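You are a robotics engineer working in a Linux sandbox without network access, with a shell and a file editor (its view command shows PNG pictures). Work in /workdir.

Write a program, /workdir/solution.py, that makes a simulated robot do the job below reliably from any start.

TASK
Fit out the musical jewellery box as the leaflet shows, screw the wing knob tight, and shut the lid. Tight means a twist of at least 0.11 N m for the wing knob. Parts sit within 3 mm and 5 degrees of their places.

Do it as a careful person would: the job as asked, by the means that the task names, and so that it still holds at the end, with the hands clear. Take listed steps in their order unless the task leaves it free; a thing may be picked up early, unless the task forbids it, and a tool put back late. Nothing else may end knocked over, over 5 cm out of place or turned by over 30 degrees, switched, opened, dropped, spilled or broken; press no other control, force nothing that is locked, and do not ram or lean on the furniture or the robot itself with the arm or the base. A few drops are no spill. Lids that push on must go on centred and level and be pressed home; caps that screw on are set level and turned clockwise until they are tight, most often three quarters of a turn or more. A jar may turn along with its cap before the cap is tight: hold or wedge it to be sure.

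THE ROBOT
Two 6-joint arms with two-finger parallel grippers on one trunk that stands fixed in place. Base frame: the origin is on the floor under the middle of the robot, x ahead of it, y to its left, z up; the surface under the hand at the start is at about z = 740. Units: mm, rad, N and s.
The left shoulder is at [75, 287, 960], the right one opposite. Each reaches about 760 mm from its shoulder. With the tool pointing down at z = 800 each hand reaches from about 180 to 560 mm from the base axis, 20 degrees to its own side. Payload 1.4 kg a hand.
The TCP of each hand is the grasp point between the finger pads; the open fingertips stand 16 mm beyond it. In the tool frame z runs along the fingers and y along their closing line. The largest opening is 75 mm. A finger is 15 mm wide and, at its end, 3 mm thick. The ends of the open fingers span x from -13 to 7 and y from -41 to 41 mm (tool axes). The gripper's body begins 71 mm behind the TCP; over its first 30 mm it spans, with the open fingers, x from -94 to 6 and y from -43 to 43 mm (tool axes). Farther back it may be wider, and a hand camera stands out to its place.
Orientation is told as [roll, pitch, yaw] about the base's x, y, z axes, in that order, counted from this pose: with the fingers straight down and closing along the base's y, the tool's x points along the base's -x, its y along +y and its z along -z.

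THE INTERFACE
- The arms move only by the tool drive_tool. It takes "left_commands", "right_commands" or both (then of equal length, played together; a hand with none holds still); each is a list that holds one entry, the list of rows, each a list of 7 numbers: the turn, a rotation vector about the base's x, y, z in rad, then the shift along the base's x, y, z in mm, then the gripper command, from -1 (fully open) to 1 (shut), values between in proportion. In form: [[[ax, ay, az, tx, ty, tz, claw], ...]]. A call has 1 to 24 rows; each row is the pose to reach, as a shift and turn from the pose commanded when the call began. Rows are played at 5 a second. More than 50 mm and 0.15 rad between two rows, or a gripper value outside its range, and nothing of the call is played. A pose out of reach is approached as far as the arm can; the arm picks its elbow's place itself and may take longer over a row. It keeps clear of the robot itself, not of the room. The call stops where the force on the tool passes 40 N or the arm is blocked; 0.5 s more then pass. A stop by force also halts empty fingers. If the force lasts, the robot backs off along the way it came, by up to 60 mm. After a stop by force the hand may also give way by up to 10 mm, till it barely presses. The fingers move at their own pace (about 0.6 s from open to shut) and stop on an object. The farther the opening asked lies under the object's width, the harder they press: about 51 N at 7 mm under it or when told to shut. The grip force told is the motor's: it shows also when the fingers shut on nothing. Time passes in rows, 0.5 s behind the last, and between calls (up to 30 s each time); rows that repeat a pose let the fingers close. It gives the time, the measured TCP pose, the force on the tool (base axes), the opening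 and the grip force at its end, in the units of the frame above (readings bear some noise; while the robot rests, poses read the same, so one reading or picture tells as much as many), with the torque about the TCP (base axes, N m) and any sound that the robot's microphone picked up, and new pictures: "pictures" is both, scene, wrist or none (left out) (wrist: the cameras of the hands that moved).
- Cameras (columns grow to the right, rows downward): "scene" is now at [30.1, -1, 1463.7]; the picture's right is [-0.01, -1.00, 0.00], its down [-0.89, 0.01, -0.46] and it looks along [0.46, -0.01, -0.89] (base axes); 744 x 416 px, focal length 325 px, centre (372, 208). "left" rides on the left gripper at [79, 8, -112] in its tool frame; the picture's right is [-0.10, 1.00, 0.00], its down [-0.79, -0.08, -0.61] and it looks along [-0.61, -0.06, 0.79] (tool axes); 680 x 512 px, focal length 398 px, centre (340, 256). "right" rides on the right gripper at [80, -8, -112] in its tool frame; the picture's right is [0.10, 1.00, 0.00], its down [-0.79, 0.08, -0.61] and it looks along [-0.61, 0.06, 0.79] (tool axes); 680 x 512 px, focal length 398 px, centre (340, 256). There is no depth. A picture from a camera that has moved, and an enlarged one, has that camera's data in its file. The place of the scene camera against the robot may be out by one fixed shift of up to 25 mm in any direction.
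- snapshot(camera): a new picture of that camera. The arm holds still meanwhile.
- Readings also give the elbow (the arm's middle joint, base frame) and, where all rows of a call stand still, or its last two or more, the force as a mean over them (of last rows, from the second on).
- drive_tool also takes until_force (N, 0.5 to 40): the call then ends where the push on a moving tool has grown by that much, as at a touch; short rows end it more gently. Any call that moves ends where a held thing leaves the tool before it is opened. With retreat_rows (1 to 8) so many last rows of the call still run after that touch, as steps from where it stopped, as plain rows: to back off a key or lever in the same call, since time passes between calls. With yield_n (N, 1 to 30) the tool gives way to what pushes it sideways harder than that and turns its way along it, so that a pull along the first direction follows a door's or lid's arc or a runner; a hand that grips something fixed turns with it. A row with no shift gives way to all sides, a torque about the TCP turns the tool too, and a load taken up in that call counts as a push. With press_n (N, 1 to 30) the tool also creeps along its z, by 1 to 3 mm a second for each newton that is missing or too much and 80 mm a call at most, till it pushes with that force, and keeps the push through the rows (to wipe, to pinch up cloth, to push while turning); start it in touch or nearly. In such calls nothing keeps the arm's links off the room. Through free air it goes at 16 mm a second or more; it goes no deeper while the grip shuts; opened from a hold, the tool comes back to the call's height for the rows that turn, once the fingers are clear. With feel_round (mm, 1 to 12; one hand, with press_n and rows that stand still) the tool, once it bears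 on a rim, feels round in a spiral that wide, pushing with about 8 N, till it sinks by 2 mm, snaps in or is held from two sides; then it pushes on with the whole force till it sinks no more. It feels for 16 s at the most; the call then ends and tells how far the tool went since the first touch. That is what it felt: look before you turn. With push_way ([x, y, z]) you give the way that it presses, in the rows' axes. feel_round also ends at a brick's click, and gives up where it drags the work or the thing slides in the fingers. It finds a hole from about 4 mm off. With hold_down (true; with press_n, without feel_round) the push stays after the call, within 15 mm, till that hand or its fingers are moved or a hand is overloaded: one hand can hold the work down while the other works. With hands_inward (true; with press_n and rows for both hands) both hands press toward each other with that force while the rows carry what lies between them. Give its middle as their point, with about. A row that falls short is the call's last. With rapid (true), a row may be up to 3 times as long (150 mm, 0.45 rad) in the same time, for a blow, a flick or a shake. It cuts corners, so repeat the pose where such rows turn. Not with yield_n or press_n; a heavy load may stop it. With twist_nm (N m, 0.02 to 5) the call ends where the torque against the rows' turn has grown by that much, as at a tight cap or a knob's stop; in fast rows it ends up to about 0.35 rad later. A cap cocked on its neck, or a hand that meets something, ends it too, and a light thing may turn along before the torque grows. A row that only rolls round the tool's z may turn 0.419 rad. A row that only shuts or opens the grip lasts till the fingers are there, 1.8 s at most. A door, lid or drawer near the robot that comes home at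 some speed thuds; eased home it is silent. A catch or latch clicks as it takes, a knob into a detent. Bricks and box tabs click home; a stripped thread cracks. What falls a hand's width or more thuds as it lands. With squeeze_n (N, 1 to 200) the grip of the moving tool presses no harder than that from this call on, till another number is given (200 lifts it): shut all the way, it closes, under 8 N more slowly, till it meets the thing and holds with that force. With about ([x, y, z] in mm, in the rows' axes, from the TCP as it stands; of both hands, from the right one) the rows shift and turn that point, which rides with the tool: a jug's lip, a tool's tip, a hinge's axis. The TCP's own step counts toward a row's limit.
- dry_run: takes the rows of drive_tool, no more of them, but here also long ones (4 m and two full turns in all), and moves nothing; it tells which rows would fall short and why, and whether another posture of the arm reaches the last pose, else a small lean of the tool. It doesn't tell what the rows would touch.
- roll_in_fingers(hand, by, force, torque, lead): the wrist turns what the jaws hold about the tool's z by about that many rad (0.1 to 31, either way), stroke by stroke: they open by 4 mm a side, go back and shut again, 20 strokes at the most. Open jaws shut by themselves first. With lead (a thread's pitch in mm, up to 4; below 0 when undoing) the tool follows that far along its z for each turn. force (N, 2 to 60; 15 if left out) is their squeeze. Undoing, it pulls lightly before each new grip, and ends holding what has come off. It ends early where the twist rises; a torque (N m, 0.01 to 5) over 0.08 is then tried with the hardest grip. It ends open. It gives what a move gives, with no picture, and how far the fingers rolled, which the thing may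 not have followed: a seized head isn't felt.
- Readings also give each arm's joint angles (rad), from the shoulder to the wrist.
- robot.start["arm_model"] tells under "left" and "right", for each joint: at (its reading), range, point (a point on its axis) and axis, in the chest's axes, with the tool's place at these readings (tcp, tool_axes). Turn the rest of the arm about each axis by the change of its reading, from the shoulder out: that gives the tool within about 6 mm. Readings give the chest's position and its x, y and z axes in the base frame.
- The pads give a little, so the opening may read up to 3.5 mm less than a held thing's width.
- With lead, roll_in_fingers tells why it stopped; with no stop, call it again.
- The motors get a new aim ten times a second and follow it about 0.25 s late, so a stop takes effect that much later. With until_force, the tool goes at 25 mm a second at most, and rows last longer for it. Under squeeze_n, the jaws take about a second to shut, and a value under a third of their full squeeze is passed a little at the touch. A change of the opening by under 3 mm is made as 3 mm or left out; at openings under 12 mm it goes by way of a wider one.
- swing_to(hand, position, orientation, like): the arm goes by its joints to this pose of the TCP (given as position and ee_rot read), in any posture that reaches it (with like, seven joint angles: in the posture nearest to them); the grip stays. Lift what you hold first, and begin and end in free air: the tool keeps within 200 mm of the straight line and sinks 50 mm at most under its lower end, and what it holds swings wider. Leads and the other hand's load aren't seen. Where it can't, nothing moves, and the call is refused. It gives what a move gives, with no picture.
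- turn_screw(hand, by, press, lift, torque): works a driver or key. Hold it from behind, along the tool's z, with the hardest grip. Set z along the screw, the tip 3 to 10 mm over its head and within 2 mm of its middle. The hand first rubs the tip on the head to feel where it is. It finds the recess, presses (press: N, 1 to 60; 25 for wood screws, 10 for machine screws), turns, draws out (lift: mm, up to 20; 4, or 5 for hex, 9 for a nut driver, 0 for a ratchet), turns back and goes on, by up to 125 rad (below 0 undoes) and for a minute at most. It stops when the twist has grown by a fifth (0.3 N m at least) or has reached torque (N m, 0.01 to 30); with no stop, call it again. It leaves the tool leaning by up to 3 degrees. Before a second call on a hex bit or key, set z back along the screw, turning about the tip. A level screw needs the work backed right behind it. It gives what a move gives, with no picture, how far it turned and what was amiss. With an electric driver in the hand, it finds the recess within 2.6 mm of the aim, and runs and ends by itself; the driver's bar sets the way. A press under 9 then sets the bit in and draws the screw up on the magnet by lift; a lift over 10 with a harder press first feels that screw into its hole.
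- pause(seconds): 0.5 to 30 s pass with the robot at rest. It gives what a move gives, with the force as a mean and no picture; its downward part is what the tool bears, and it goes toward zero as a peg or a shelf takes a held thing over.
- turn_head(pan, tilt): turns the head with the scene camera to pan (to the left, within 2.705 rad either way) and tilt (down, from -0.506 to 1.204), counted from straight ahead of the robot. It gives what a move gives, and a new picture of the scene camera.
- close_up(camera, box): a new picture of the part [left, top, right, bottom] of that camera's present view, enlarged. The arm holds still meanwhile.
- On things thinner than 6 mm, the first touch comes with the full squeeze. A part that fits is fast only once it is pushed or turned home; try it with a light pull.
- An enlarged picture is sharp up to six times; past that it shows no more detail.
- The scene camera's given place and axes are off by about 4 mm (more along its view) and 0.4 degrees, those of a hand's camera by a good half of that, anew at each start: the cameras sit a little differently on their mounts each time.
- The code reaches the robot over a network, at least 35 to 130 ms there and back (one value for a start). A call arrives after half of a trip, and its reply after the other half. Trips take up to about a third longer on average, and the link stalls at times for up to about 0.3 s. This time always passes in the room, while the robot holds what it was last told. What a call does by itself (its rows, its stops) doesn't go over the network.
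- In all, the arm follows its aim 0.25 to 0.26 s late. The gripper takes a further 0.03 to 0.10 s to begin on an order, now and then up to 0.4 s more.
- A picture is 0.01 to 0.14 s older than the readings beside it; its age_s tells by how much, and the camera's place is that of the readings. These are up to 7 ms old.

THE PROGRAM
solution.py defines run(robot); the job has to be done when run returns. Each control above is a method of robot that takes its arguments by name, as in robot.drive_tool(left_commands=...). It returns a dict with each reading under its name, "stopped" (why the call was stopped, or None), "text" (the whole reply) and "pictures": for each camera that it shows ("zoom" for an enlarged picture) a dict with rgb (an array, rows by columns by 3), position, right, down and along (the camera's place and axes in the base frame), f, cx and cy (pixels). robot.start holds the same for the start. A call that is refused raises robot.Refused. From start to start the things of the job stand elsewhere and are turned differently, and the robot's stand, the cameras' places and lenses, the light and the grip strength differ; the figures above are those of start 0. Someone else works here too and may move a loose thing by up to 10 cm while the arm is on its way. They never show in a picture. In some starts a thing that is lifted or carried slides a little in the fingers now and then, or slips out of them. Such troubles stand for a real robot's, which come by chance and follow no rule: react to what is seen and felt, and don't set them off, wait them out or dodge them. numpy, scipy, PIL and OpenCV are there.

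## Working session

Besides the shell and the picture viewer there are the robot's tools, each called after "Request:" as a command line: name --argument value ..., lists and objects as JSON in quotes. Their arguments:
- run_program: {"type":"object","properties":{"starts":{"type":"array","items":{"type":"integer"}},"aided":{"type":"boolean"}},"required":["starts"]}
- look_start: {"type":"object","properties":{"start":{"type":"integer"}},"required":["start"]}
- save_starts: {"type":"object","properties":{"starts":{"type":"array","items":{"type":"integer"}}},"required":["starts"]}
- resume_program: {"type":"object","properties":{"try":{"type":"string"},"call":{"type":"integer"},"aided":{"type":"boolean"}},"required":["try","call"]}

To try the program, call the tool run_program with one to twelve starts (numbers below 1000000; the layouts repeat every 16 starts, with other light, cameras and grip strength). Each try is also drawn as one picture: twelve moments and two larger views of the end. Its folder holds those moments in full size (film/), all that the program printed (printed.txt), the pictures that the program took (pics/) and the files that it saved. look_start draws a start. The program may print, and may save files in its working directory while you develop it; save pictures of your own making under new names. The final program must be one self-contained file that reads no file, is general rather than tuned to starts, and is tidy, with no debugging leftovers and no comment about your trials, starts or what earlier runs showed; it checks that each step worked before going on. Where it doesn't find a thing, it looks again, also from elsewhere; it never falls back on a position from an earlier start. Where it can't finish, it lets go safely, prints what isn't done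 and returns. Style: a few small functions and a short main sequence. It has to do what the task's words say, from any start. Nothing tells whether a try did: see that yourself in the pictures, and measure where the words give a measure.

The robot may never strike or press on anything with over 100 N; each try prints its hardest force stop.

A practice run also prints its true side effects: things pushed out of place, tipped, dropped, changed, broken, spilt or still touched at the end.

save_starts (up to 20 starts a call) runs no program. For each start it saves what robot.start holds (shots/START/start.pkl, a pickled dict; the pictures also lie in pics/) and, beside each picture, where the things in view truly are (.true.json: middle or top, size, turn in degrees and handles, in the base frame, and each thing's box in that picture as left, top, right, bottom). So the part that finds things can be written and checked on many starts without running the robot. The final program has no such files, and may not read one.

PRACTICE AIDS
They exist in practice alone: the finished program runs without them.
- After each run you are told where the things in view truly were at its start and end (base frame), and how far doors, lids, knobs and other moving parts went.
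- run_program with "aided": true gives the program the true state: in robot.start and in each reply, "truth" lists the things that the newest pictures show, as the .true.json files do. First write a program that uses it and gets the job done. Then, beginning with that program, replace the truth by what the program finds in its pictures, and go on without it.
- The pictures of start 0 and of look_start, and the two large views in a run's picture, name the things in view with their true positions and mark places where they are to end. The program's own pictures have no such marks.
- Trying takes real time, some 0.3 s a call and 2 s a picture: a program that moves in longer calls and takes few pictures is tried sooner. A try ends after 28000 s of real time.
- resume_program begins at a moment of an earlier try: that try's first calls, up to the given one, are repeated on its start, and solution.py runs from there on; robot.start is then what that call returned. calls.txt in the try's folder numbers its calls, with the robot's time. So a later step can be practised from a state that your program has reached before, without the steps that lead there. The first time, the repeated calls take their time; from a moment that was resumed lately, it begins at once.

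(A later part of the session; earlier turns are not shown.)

View /tmp/m.png

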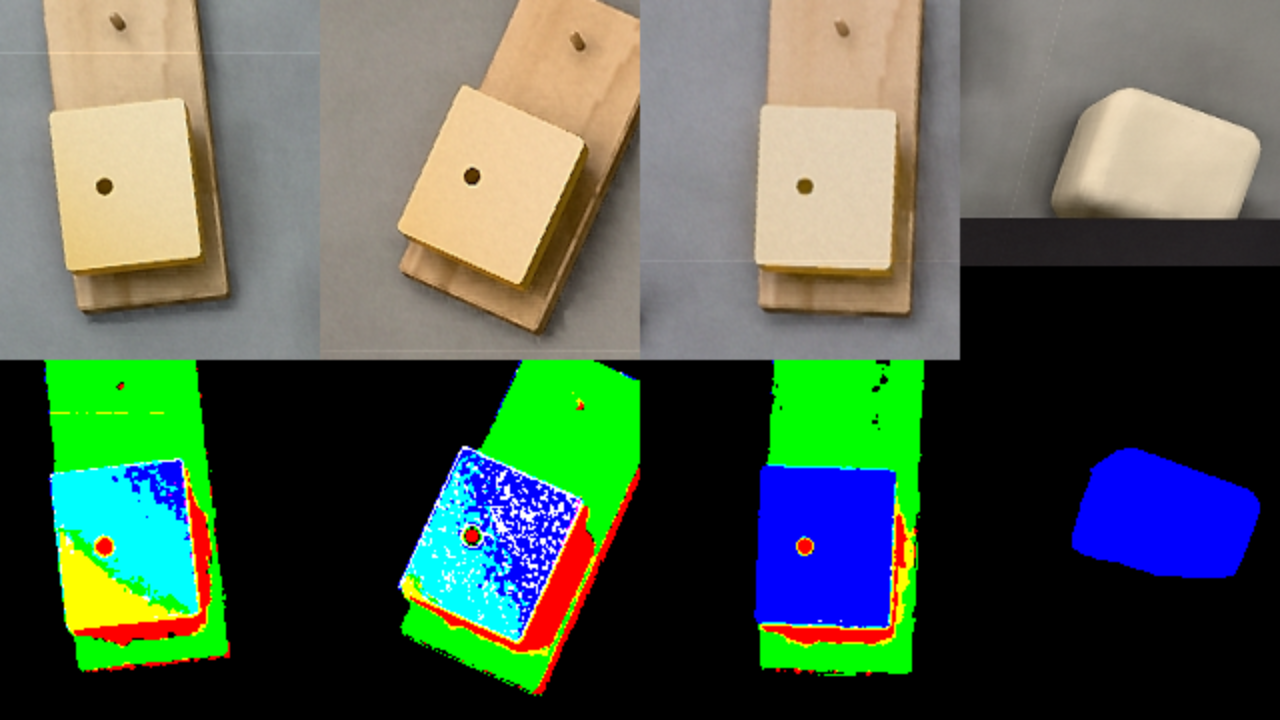

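```bash
cd /workdir; ls; wc -l src/*; diff -r src old/src_059 | head -200
```

```text
build.sh
d0
dev
mont.py
notes.txt
old
pics
runs
shots
solution.py
src
start0
util.py
    73 src/a_geom.py
    99 src/b_shape.py
   200 src/c_fit.py
    78 src/d_models.py
    62 src/e_arm.py
   125 src/e_kit.py
   248 src/f_hand.py
   169 src/g_find.py
   133 src/g_stray.py
    75 src/h_plan.py
   265 src/i_bench.py
   567 src/j_moves.py
    92 src/k_knob.py
   271 src/l_lid.py
    86 src/m_main.py
  2543 total
diff -r src/e_kit.py old/src_059/e_kit.py
41d40
<     tumbles: tuple = ()  # narrow ways to lie, which it takes only after a fall
54d52
<     faded: bool = False  # whether it is sought in any colour, as it was not found in its own
64,67d61
<     def misgiving(self, hand, T):
<         """The extra cost of work on the thing by that hand at T, for being like work that has failed."""
<         return sum(3 / (1 + norm(between(T, M) * (0.01, 0.01, 0.01, 4, 4, 4)) ** 2) for other, M in self.failures if other is hand)
< 
97,98c91
<                  rests=(move(z=9.9) @ turn('x', 108 * DEG), move()),
<                  tumbles=(move(z=26) @ turn('x', np.pi), move(z=5.1) @ turn('y', 59 * DEG)))
---
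>                  rests=(move(z=9.9) @ turn('x', 108 * DEG), move()))
diff -r src/g_find.py old/src_059/g_find.py
40d39
<     glare = (plan.rgb[..., 0] > 243) & (yellow > 0.1)
44,46c43,44
<                  brass=(yellow > np.clip(2 * red, 0.28, 0.65)) | ((light > 0.35) & (red > 0.06) & (yellow > 0.14)) | glare,
<                  wood=(abs(light) < 0.6) & (red > 0.1) & (red < 0.35) & (yellow > 0.18) & (yellow < 0.6) | glare,
<                  any=detail | (abs(light) > 0.2) | (abs(red) > 0.08) | (abs(yellow) > 0.1),
---
>                  brass=(yellow > np.clip(2 * red, 0.28, 0.65)) | ((light > 0.35) & (red > 0.06) & (yellow > 0.14)),
>                  wood=(abs(light) < 0.6) & (red > 0.1) & (red < 0.35) & (yellow > 0.18) & (yellow < 0.6),
123,125c121,123
< def ways_to_lie(kind):
<     """The poses in which a thing may lie after a fall: its tumbles, and on each broad face of its convex hull but the top."""
<     shape, hull, rests = kind.shape, ConvexHull(kind.shape.corners), list(kind.tumbles)
---
> def ways_to_lie(shape):
>     """The poses of a shape on each face of its convex hull, but its top, that it can come to rest on."""
>     hull, rests = ConvexHull(shape.corners), []
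152,153c150,151
<             rests = [*kind.rests, *(ways_to_lie(kind) if thing.fallen else [])]
<             found = sightings(plan, colours['any' if thing.faded else kind.colour] & ~taken, kind, shape, rests)
---
>             rests = [*kind.rests, *(ways_to_lie(shape) if thing.fallen else [])]
>             found = sightings(plan, colours[kind.colour] & ~taken, kind, shape, rests)
diff -r src/g_stray.py old/src_059/g_stray.py
87c87
<     for rest in (move(), *(rest for rest in ways_to_lie(kind) if rest[2, 2] < 0.9)):
---
>     for rest in (move(), *(rest for rest in ways_to_lie(shape) if rest[2, 2] < 0.9)):
diff -r src/i_bench.py old/src_059/i_bench.py
141c141
<         spot, eyes, views = move(*points.mean(0)), [], []
---
>         spot, views = move(*points.mean(0)), []
145,147c145
<             eye = (raised(T, LIFT) @ hand.mount)[:3, 3]
<             if len(views) < 2 and all(norm(eye - other) > 75 for other in eyes):
<                 eyes.append(eye)
---
>             if len(views) < 2 and all(norm((raised(T, LIFT) @ hand.mount)[:3, 3] - view.eye) > 75 for view in views):
150,151c148
<                 if view := self.glance(hand, anchor, 20, 0.4):
<                     views.append(hand.anchored(view))
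---
>                 views.append(hand.anchored(self.sight(hand, anchor, 20)))
172,173d168
<             if not views:
<                 return
215,216c210
<             thing = sought[0]
<             thing.fallen, (thing.holder or thing).faded = thing.fallen or not kind.plank, True
---
>             sought[0].fallen = not kind.plank or sought[0].fallen
220,223c214,215
<     def glance(self, hand, thing, reach, least):
<         """Looks at a thing that stands level; mends its place, the hand's height and tilt, and the pose of the load.
< 
<         Gives the view, or None if the fit has less than the least support."""
---
>     def sight(self, hand, thing, reach):
>         """Looks at a thing that stands level; mends its place, the hand's height and tilt, and the pose of the load."""
239,248c231
<         if support < least:
<             return None
<         self.place(thing, nudge(thing.pose, between(thing.pose, T) * (1, 1, 0, 0, 0, 1)))
<         hand.correct(thing.pose @ inv(T) @ hand.pose)
<         return view
< 
<     def sight(self, hand, thing, reach, least=None):
<         """The same for a thing that has to be there."""
<         view = self.glance(hand, thing, reach, least or (0.4 if thing is self.box else 0.35))
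<         if view is None:
---
>         if support < (0.4 if thing is self.box else 0.35):
251a235,236
>         self.place(thing, nudge(thing.pose, between(thing.pose, T) * (1, 1, 0, 0, 0, 1)))
>         hand.correct(thing.pose @ inv(T) @ hand.pose)
diff -r src/j_moves.py old/src_059/j_moves.py
45c45
<             cost += thing.misgiving(hand, T)
---
>             cost += sum(3 / (1 + norm(between(T, M) * (0.01, 0.01, 0.01, 4, 4, 4)) ** 2) for h, M in thing.failures if h is hand)
diff -r src/l_lid.py old/src_059/l_lid.py
62,64c62,63
<     rated = ((extra + cost(hand, poses), hand, track) for extra, track in tracks for poses in [stances(track, 4)] for hand in bench.hands)
<     rated = sorted(((total + bench.box.misgiving(hand, track(np.pi)[0]), hand, track) for total, hand, track in rated if total < 12),
<                    key=lambda way: way[0])
---
>     rated = sorted(((extra + cost(hand, poses), hand, track) for extra, track in tracks for poses in [stances(track, 4)]
>                     for hand in bench.hands), key=lambda way: way[0])
66c65
<         (way for way in rated if way[1] is hand and clear(hand, stances(way[2], 2 + int(5 * abs(top - end))))), 100)]
---
>         (way for way in rated if way[1] is hand and way[0] < 12 and clear(hand, stances(way[2], 2 + int(5 * abs(top - end))))), 100)]
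131d129
<     bench.box.failures += ((hand, T),)  # till the lid is held
136c134
<         bench.sight(hand, bench.box, reach, 0.3)  # the camera may see it nearly edge on
---
>         bench.sight(hand, bench.box, reach)
144d141
<     bench.box.failures = bench.box.failures[:-1]
188d184
<         bench.box.failures += (lifter, lift(np.pi)[0]), (carrier, fork(np.pi)[0])
```

```bash
cd /workdir; cat src/e_kit.py src/g_find.py
```

```text
# ---------------------------------------------------------------- the job

def pinch(x, y, z, across, width, approach=move()):
    """Fingertips that come down to a point of a thing and close across its x or y on that width."""
    return move(x, y, z) @ approach @ turn('z', np.pi / 2 * (across == 'x')) @ DOWN, width


def by_edges(x):
    """The pinches, that far from its middle, for a divider that lies flat."""
    return tuple(pinch(x * end, 1.3 * face, 13, 'y', 26, turn('x', face * np.pi / 2)) for end in BOTH for face in BOTH)


def by_faces(height):
    """The pinch for a block that lies on a side."""
    return (pinch(0, 0, height / 2, 'y', height, turn('x', np.pi / 2)),)


@dataclass(frozen=True, eq=False)
class Kind:
    """How a sort of thing looks and how it is handled."""
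    name: str
    shape: Shape
    colour: str = ''
    patch: float = 0  # the width of its patch of that colour
    share: float = 0  # of its silhouette that has the colour, at least
    merit: float = 0.47  # of a fit that is believed, at least
    pinches: tuple = ()
    squeeze: float = 50
    play: float = 0  # how far a pinch may be shifted along the pads
    odd_pinches: tuple = ()  # for where the plain ones can't be had
    stray_pinches: tuple = ()  # for when it has fallen
    entry: float = 25.5  # the height over its seat at which it has to be in line
    drop: float = 0  # the greatest height over its seat at which it may be let go
    proud: float = 4.5  # how far a corner may seem to stand up when it sits well
    twist: float = 0  # the turn that makes it fast on its seat
    tolls: tuple = (8, 8)  # the cost of a change of hands on the way to the table, and to its seat
    twofold: bool = False  # whether it looks the same after half a turn
    rests: tuple = (move(),)  # the ways in which it lies at the start
    tumbles: tuple = ()  # narrow ways to lie, which it takes only after a fall
    bounce: int = 54  # how far from under the place of its fall it is sought
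    plank: bool = False  # whether it is long and thin, and stands badly by itself


@dataclass(eq=False)
class Thing:
    kind: Kind
    pose: np.ndarray = None  # None while it isn't known
    holder: 'Thing' = None  # the rack or the box that it is in
    slot: np.ndarray = None  # its pose on the holder
    lookout: tuple = None  # a hand, and its pose on the box, for a look at the thing in there, till it is seen to sit well
    fallen: bool = False  # whether it may lie in any way
    faded: bool = False  # whether it is sought in any colour, as it was not found in its own
    glimpses: tuple = ()  # places where it may be, while it isn't known
    failures: tuple = ()  # hands, each with a pose at which its work on the thing went wrong
    presses: int = 0  # how often it has been pressed home since it was let go
    refusals: tuple = ()  # for each of the last strokes at which it would not turn, the pose of the box before it

    def lose(self, spot):
        """Takes note that the thing lies in some way near that spot."""
        self.pose, self.holder, self.fallen, self.glimpses = None, None, True, (spot,)

    def misgiving(self, hand, T):
        """The extra cost of work on the thing by that hand at T, for being like work that has failed."""
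        return sum(3 / (1 + norm(between(T, M) * (0.01, 0.01, 0.01, 4, 4, 4)) ** 2) for other, M in self.failures if other is hand)

    def mislay(self):
        """Takes note that the thing isn't as it was thought to be."""
        if self.fallen and self.pose is not None:
            self.holder, self.glimpses = None, (*self.glimpses[:1], self.pose)
        self.pose = None


SOFT = 5  # the squeeze for things that give
JEWEL_BOX = Kind('box', OPEN_BOX, 'walnut', 200, 0.3, 0.42)
LEAFLET_KIND = Kind('leaflet', LEAFLET)
DIVIDER_RACK = Kind('rack', RACK, 'wood', 110, 0.35)
PARTS_REST = Kind('rest', REST, 'wood', 60, 0.2, twofold=True)
LONG = Kind('long divider', LONG_DIVIDER, 'wood', 40, 0.4, 0.55, (pinch(0, 0, 12, 'y', 5.1),), play=14,
            stray_pinches=by_edges(70), twofold=True, plank=True)
SHORT = Kind('short divider', SHORT_DIVIDER, 'wood', 40, 0.4, 0.55, tuple(pinch(27 * s, 0, 12, 'y', 5.1) for s in BOTH),
             play=12, stray_pinches=by_edges(20) + by_edges(42), twofold=True, plank=True)
WORKS = Kind('movement', MOVEMENT, 'brass', 35, 0.12, 0.47, (pinch(0, 9.5, 15, 'x', 26),), entry=11,
             odd_pinches=tuple(pinch(0, 8, 15, 'x', 26, turn('z', yaw)) for yaw in (-0.6, -0.3, 0.3, 0.6)),
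             stray_pinches=(pinch(0, 0, 12, 'y', 41),))
PLATE = Kind('cover', COVER, 'brass', 50, 0.4, 0.55, (pinch(0, 0, 1, 'x', 62),), 25, 8, entry=12, drop=6, proud=3.5,
             rests=(move(z=14), move()), stray_pinches=(pinch(0, 0, 2.4, 'x', 62), pinch(0, 0, 2.4, 'y', 52.4),
                                                        *(pinch(22 * s, 0, 2.4, 'y', 4.8, turn('x', np.pi / 2)) for s in BOTH)))
ON_SIDE = turn('x', -108 * DEG)  # the way up from a knob that lies on its side
BY_FOOT = [pinch(0, 0, 3, 'x', 12, turn('z', roll) @ move(y=10 * abs(roll) - 5) @ ON_SIDE) for roll in (0, -0.25, 0.25)]
BY_RIM = (pinch(0, -2.5, 18.5, 'x', 32, ON_SIDE), pinch(0, -4.5, 12, 'y', 26, ON_SIDE),
          *(pinch(13.5 * s, -2.5, 18.5, 'y', 15, ON_SIDE) for s in BOTH),
          *(pinch(3.6 * s, -4.5, 11.5, 'y', 30, ON_SIDE @ turn('z', 0.66 * s)) for s in BOTH))
WING_KNOB = Kind('wing knob', KNOB, 'steel', 25, 0.1, 0.43, (pinch(0, 0, 15.5, 'y', 4), BY_FOOT[0]), 30, odd_pinches=tuple(BY_FOOT[1:]),
                 stray_pinches=BY_RIM, entry=2.1, twist=80 * DEG, tolls=(14, np.inf), twofold=True, bounce=120,
                 rests=(move(z=9.9) @ turn('x', 108 * DEG), move()),
                 tumbles=(move(z=26) @ turn('x', np.pi), move(z=5.1) @ turn('y', 59 * DEG)))
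RING_ROLL = Kind('ring roll', ROLL, 'burgundy', 30, 0.4, 0.56, (pinch(0, 0, 19, 'y', 53), pinch(0, 0, 12, 'x', 20.7)),
                 SOFT, stray_pinches=by_faces(31.5), drop=17, twofold=True)
CUSHION = Kind('pillow', PILLOW, 'cream', 50, 0.25, 0.6, (pinch(0, 0, 19, 'y', 49), pinch(0, 0, 19, 'x', 62)),
               SOFT, 18, stray_pinches=by_faces(34), drop=16, twofold=True)
EARRING_PAD = Kind('earring pad', PAD, 'black', 55, 0.5, 0.5, (pinch(0, 0, 19, 'y', 51.8), pinch(0, 0, 19, 'x', 62)),
                   SOFT, 18, stray_pinches=by_faces(29.2), drop=16, twofold=True)

FLOOR, BAY = 6.2, 69.8  # the height of the box's floor, and how far out the middles of its end bays lie
STUD = move(0, 37.5, 39.1)  # the knob's seat as it starts on the thread
SEATS = [(LONG, move(z=FLOOR)), *((SHORT, flat(35 * s, 0, np.pi / 2, FLOOR)) for s in BOTH), (WORKS, move(0, 29.5, FLOOR)),
         (PLATE, move(0, 29.5, 29.2)), (WING_KNOB, STUD),
         *((RING_ROLL, move(x - BAY, -29.7, FLOOR)) for x in (-21.3, 21.3, 0)), (EARRING_PAD, move(BAY, -29.7, FLOOR)),
         *((CUSHION, move(BAY * s, 29.7, FLOOR)) for s in (-1, 1))]


def laden(thing, things):
    """The shape of a thing together with the dividers that are in it."""
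    riders = [(t.kind.shape, t.slot) for t in things if t.holder is thing and t.kind.plank]
    return joined((thing.kind.shape, move()), *riders) if riders else thing.kind.shape


def kit():
    """The things on the table, the box first."""
    rack = Thing(DIVIDER_RACK)
    return [Thing(JEWEL_BOX), Thing(LEAFLET_KIND), rack,
            *(Thing(kind, holder=rack, slot=move(0, y, 8.05)) for kind, y in ((LONG, 45), (SHORT, 0), (SHORT, -45))),
            *map(Thing, (PARTS_REST, PLATE, WORKS, CUSHION, CUSHION, EARRING_PAD, *[RING_ROLL] * 3, WING_KNOB))]


# ---------------------------------------------------------------- finding things on the table

AREA = (130, 870, -700, 500)  # the part of the table that is searched: least and greatest x and y
SCALE = 1.25  # pixels to the mm in a plan


def plan_of(views, rise=0.0, area=AREA):
    """Joins views from one spot into a picture that looks straight down; unseen pixels are masked."""
    x0, x1, y0, y1 = area
    eye, size = views[0].eye + (0, 0, rise), (int((y1 - y0) * SCALE), int((x1 - x0) * SCALE))
    picture = dict(rgb=np.zeros((*size[::-1], 3), np.uint8), f=SCALE * (eye[2] - TABLE), position=eye,
                   cx=SCALE * (y1 - eye[1]), cy=SCALE * (x1 - eye[0]),
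                   right=(0, -1, 0), down=(-1, 0, 0), along=(0, 0, -1))
    ground = View(picture).on_level(np.mgrid[:size[0], :size[1]].T, TABLE)
    seen = np.zeros(len(ground), bool)
    for view in views:
        uv = view.project(ground - (0, 0, rise)).astype(np.float32)
        new = view.shows(ground - (0, 0, rise), 0) & ~seen
        warped = cv2.remap(view.rgb, uv.reshape(*size[::-1], 2), None, cv2.INTER_CUBIC)
        picture['rgb'].reshape(-1, 3)[new] = warped.reshape(-1, 3)[new]
        seen |= new
    plan = View(picture)
    plan.mask = seen.reshape(size[::-1])
    return plan


def hues(plan):
    """Masks of the pixels that have each colour of the kit, judged against the grey of the table around them."""
    light = plan.tone.mean(-1)
    slope = np.hypot(*np.gradient(cv2.GaussianBlur(light, (0, 0), 0.7)))
    detail = slope > max(0.02, 4.5 * np.median(slope[plan.mask]))
    plain = plan.mask & ~ndimage.maximum_filter(detail, 9) & (np.ptp(plan.tone, axis=2) < 0.3) & (light > 4.2)
    usual = np.median(plan.tone[plain], axis=0)
    plain &= abs(light - usual.mean()) < 0.35
    weight = cv2.blur(plain.astype(np.float32), (251, 251))[..., None] + 0.05
    d = plan.tone - usual - cv2.blur((plan.tone - usual) * plain[..., None], (251, 251)) / weight
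    light, red, yellow = d.mean(-1), d[..., 0] - d[..., 1], d[..., 1] - d[..., 2]
    glare = (plan.rgb[..., 0] > 243) & (yellow > 0.1)
    found = dict(burgundy=(red > 0.45) & (yellow < 0.1), walnut=(red > 0.25) & (light < -0.25) & (yellow < 0.7),
                 cream=(light > 0.1) & (red < 0.13) & (yellow > 0.04) & (yellow < 0.3),
                 black=(light < -0.6) & (abs(red) < 0.2) & (abs(yellow) < 0.3),
                 brass=(yellow > np.clip(2 * red, 0.28, 0.65)) | ((light > 0.35) & (red > 0.06) & (yellow > 0.14)) | glare,
                 wood=(abs(light) < 0.6) & (red > 0.1) & (red < 0.35) & (yellow > 0.18) & (yellow < 0.6) | glare,
                 any=detail | (abs(light) > 0.2) | (abs(red) > 0.08) | (abs(yellow) > 0.1),
                 bare=plain, steel=detail & ndimage.minimum_filter((abs(red) < 0.12) & (abs(yellow) < 0.15), 9))
    return {name: mask & plan.mask for name, mask in found.items()}


def seeds(mask, width, share, count):
    """The middles of the patches, about that many mm wide, that hold at least that share of the mask."""
    size = int(width * SCALE / 3)
    dense = cv2.resize(mask.astype(np.float32), None, fx=1 / 3, fy=1 / 3, interpolation=cv2.INTER_AREA)
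    dense = cv2.GaussianBlur(dense, (0, 0), size / 3)
    peaks = np.argwhere((dense == ndimage.maximum_filter(dense, size)) & (dense > 0.6 * share))
    return [3 * p[::-1] + 1 for p in sorted(peaks, key=lambda p: -dense[tuple(p)])[:count]]


def sightings(plan, colour, kind, shape, rests, doubt=2.0):
    """The poses in which the plan shows this shape, best first, each with its merit; doubt is that of the height."""
    found, spread = [], (8, 8, doubt, 0.01, 0.01, 0.1)
    for rest in rests:
        corners = apply(rest, shape.corners)
        middle = (corners.min(0) + corners.max(0)) / 2
        lying = move(*-middle[:2]) @ rest
        centred = Shape([apply(lying, s) for s in shape.solids], max(1.0, shape.radius / 25), shape.crease)
        grain = max(0.9, centred.radius / 28)
        turns = np.arange(0, 180 if kind.twofold and rest[2, 2] > 0.9 else 360, 2.2 * grain / centred.radius / DEG) * DEG
        reaches = (round(2.5 * grain + 2), round(1.5 * grain + 2), round(grain + 2), 3, 2)
        for pixel in seeds(colour, kind.patch, kind.share, int(3 + 300 / kind.patch)):
            x, y, _ = plan.on_level(pixel, TABLE + middle[2])[0]
            guesses = slide_onto(plan, centred, flat(x, y, 0), 0.6 * max(centred.radius, kind.patch), turns, grain, 5)
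            fits = [refine([plan], centred, T, spread, reaches)[:2] for T in guesses]
            if kind.patch > 100:  # a big thing's fit may have caught on an edge beside the right one
                fits += [locate(plan, centred, T, spread, 8) for T, support in fits if support > 0.3]
            for T, support in sorted(fits, key=lambda fit: (UNSEEN - fit[1]) * visible(plan, centred, fit[0]))[:1]:
                shown = visible(plan, centred, T)
                if shown > 0.35 and colour[plan.silhouette(centred, T) & plan.mask].mean() > kind.share:
                    found.append((support * shown ** 0.2, flat(*T[:2, 3], heading(T), T[2, 3]) @ lying))
    return sorted(found, key=lambda item: -item[0])


def leaflet_behind(plan, box):
    """The pose of the leaflet's foot, which stands across the table beyond the box."""
    foot, x = Shape([LEAFLET.corners * (1, 0.3, 0.3)], step=5), apply(box, OPEN_BOX.corners)[:, 0].max()
    guesses = slide_onto(plan, foot, flat(x + 50, box[1, 3], 0), 150, np.arange(-105, -74, 2.5) * DEG, 4, 20)
    fits = [refine([plan], foot, T, (8, 8, 1, 0.003, 0.003, 0.1))[:2] for T in guesses if T[0, 3] > x - 10]
    return max(fits, key=lambda fit: fit[1], default=[flat(x + 20, box[1, 3], -np.pi / 2)])[0]


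def scene_views(link):
    """Enlarged views from the head that tile the table."""
    whole = View(link.call('turn_head', pan=0, tilt=1.0)['pictures']['scene'])
    uv = whole.project(np.array([(x, y, TABLE) for x in (AREA[0] + 40, AREA[1]) for y in AREA[2:]]))
    low, high = np.maximum(uv.min(0), 0), np.minimum(uv.max(0), whole.size)
    counts = np.ceil((high - low) / (whole.size * whole.f / 1200 - 2)).astype(int)
    cell = ((high - low) / counts / whole.size).max() * whole.size + 2
    corners = product(*(np.linspace(a, b, n) for a, b, n in zip(low, high - cell, counts)))
    return [View(link.call('close_up', camera='scene', box=[*corner, *(corner + cell)])['pictures']['zoom'])
            for corner in corners]


def head_view(link, points):
    """An enlarged view from the head that takes in these points."""
    whole = View(link.call('turn_head', pan=0, tilt=1.0)['pictures']['scene'])
    uv = whole.project(points)
    cell = min(1, ((np.ptp(uv, axis=0) + 40) / whole.size).max()) * whole.size
    corner = np.clip((uv.min(0) + uv.max(0) - cell) / 2, 0, whole.size - cell)
    return View(link.call('close_up', camera='scene', box=[*corner, *(corner + cell)])['pictures']['zoom'])


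def scene_plan(views, rise):
    """The plan of the table from the head's views, raised by that much, without the robot's dark stand."""
    plan = plan_of(views, rise)
    dark = (plan.tone[:, int(150 * SCALE):int(850 * SCALE)].mean(-1) < 4.3).mean(1) > 0.8
    dark[:int((AREA[1] - 270) * SCALE)] = False
    if dark.any():
        plan.mask[dark.argmax() - 3:, :int((AREA[3] + 510) * SCALE)] = False
    return plan


def ways_to_lie(kind):
    """The poses in which a thing may lie after a fall: its tumbles, and on each broad face of its convex hull but the top."""
    shape, hull, rests = kind.shape, ConvexHull(kind.shape.corners), list(kind.tumbles)
    faces, numbers = np.unique(hull.equations.round(3), axis=0, return_inverse=True)
    a, b, c = shape.corners[hull.simplices].swapaxes(0, 1)
    areas = np.bincount(numbers, np.linalg.norm(np.cross(b - a, c - a), axis=1))
    for face in faces[(areas > 0.3 * areas.max()) & (faces[:, 2] < 0.5)]:
        rests.append(move(z=-face[3]))
        rests[-1][:3, :3] = Rotation.align_vectors([0, 0, -1], face[:3])[0].as_matrix()
    return rests


def borne(T, things):
    """Whether the cover at T is as high as it has to be there: on the pegs of the rest, or else on the table."""
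    return all((abs(apply(inv(rest.pose), T[:3, 3])[:2]) < (65, 30)).all() == (T[2, 3] > TABLE + 9)
               for rest in things if rest.kind is PARTS_REST and rest.pose is not None)


def find(plan, things):
    """Gives a pose to each thing without one that the plan shows; holders come before what lies on them."""
    colours, taken = hues(plan), np.zeros(plan.mask.shape, bool)
    for thing in sorted(things, key=lambda thing: (thing.pose is None, thing.fallen)):
        kind = thing.kind
        if thing.pose is None and thing.holder and thing.holder.pose is not None:
            thing.pose = thing.holder.pose @ thing.slot
        if thing.pose is None and kind is LEAFLET_KIND and things[0].pose is not None:
            thing.pose = leaflet_behind(plan, things[0].pose)
        if thing.pose is None and not thing.holder and kind.colour:
            shape = laden(thing, things)
            rests = [*kind.rests, *(ways_to_lie(kind) if thing.fallen else [])]
            found = sightings(plan, colours['any' if thing.faded else kind.colour] & ~taken, kind, shape, rests)
            thing.pose = next((T for merit, T in found if merit > kind.merit and (kind is not PLATE or borne(T, things))), None)
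            for merit, T in found[:3]:
                if merit > 0.6 * kind.merit and all(norm((T - M)[:2, 3]) > 30 for M in thing.glimpses):
                    thing.glimpses += (T,)
        if thing.pose is not None and kind is not PARTS_REST:
            taken |= ndimage.maximum_filter(plan.silhouette(kind.shape, thing.pose), 5 if kind.colour == 'wood' else 11)
    return colours['bare'] | taken


def known_ground(plan, known, things):
    """Points of the table, among the things on it, with nothing unknown around them."""
    room = ndimage.distance_transform_edt(ndimage.binary_closing(known, iterations=8)) / SCALE
    points = np.array(list(product(range(260, 520, 20), range(-460, 420, 20))), float)
    hull = ConvexHull(np.vstack([apply(thing.pose, thing.kind.shape.corners)[:, :2] for thing in things])).equations
    col, row = plan.project(np.c_[points, np.full(len(points), TABLE)]).astype(int).T
    return points[(room[row, col] > 45) & ((points @ hull[:, :2].T + hull[:, 2]).max(1) < -15)]
```

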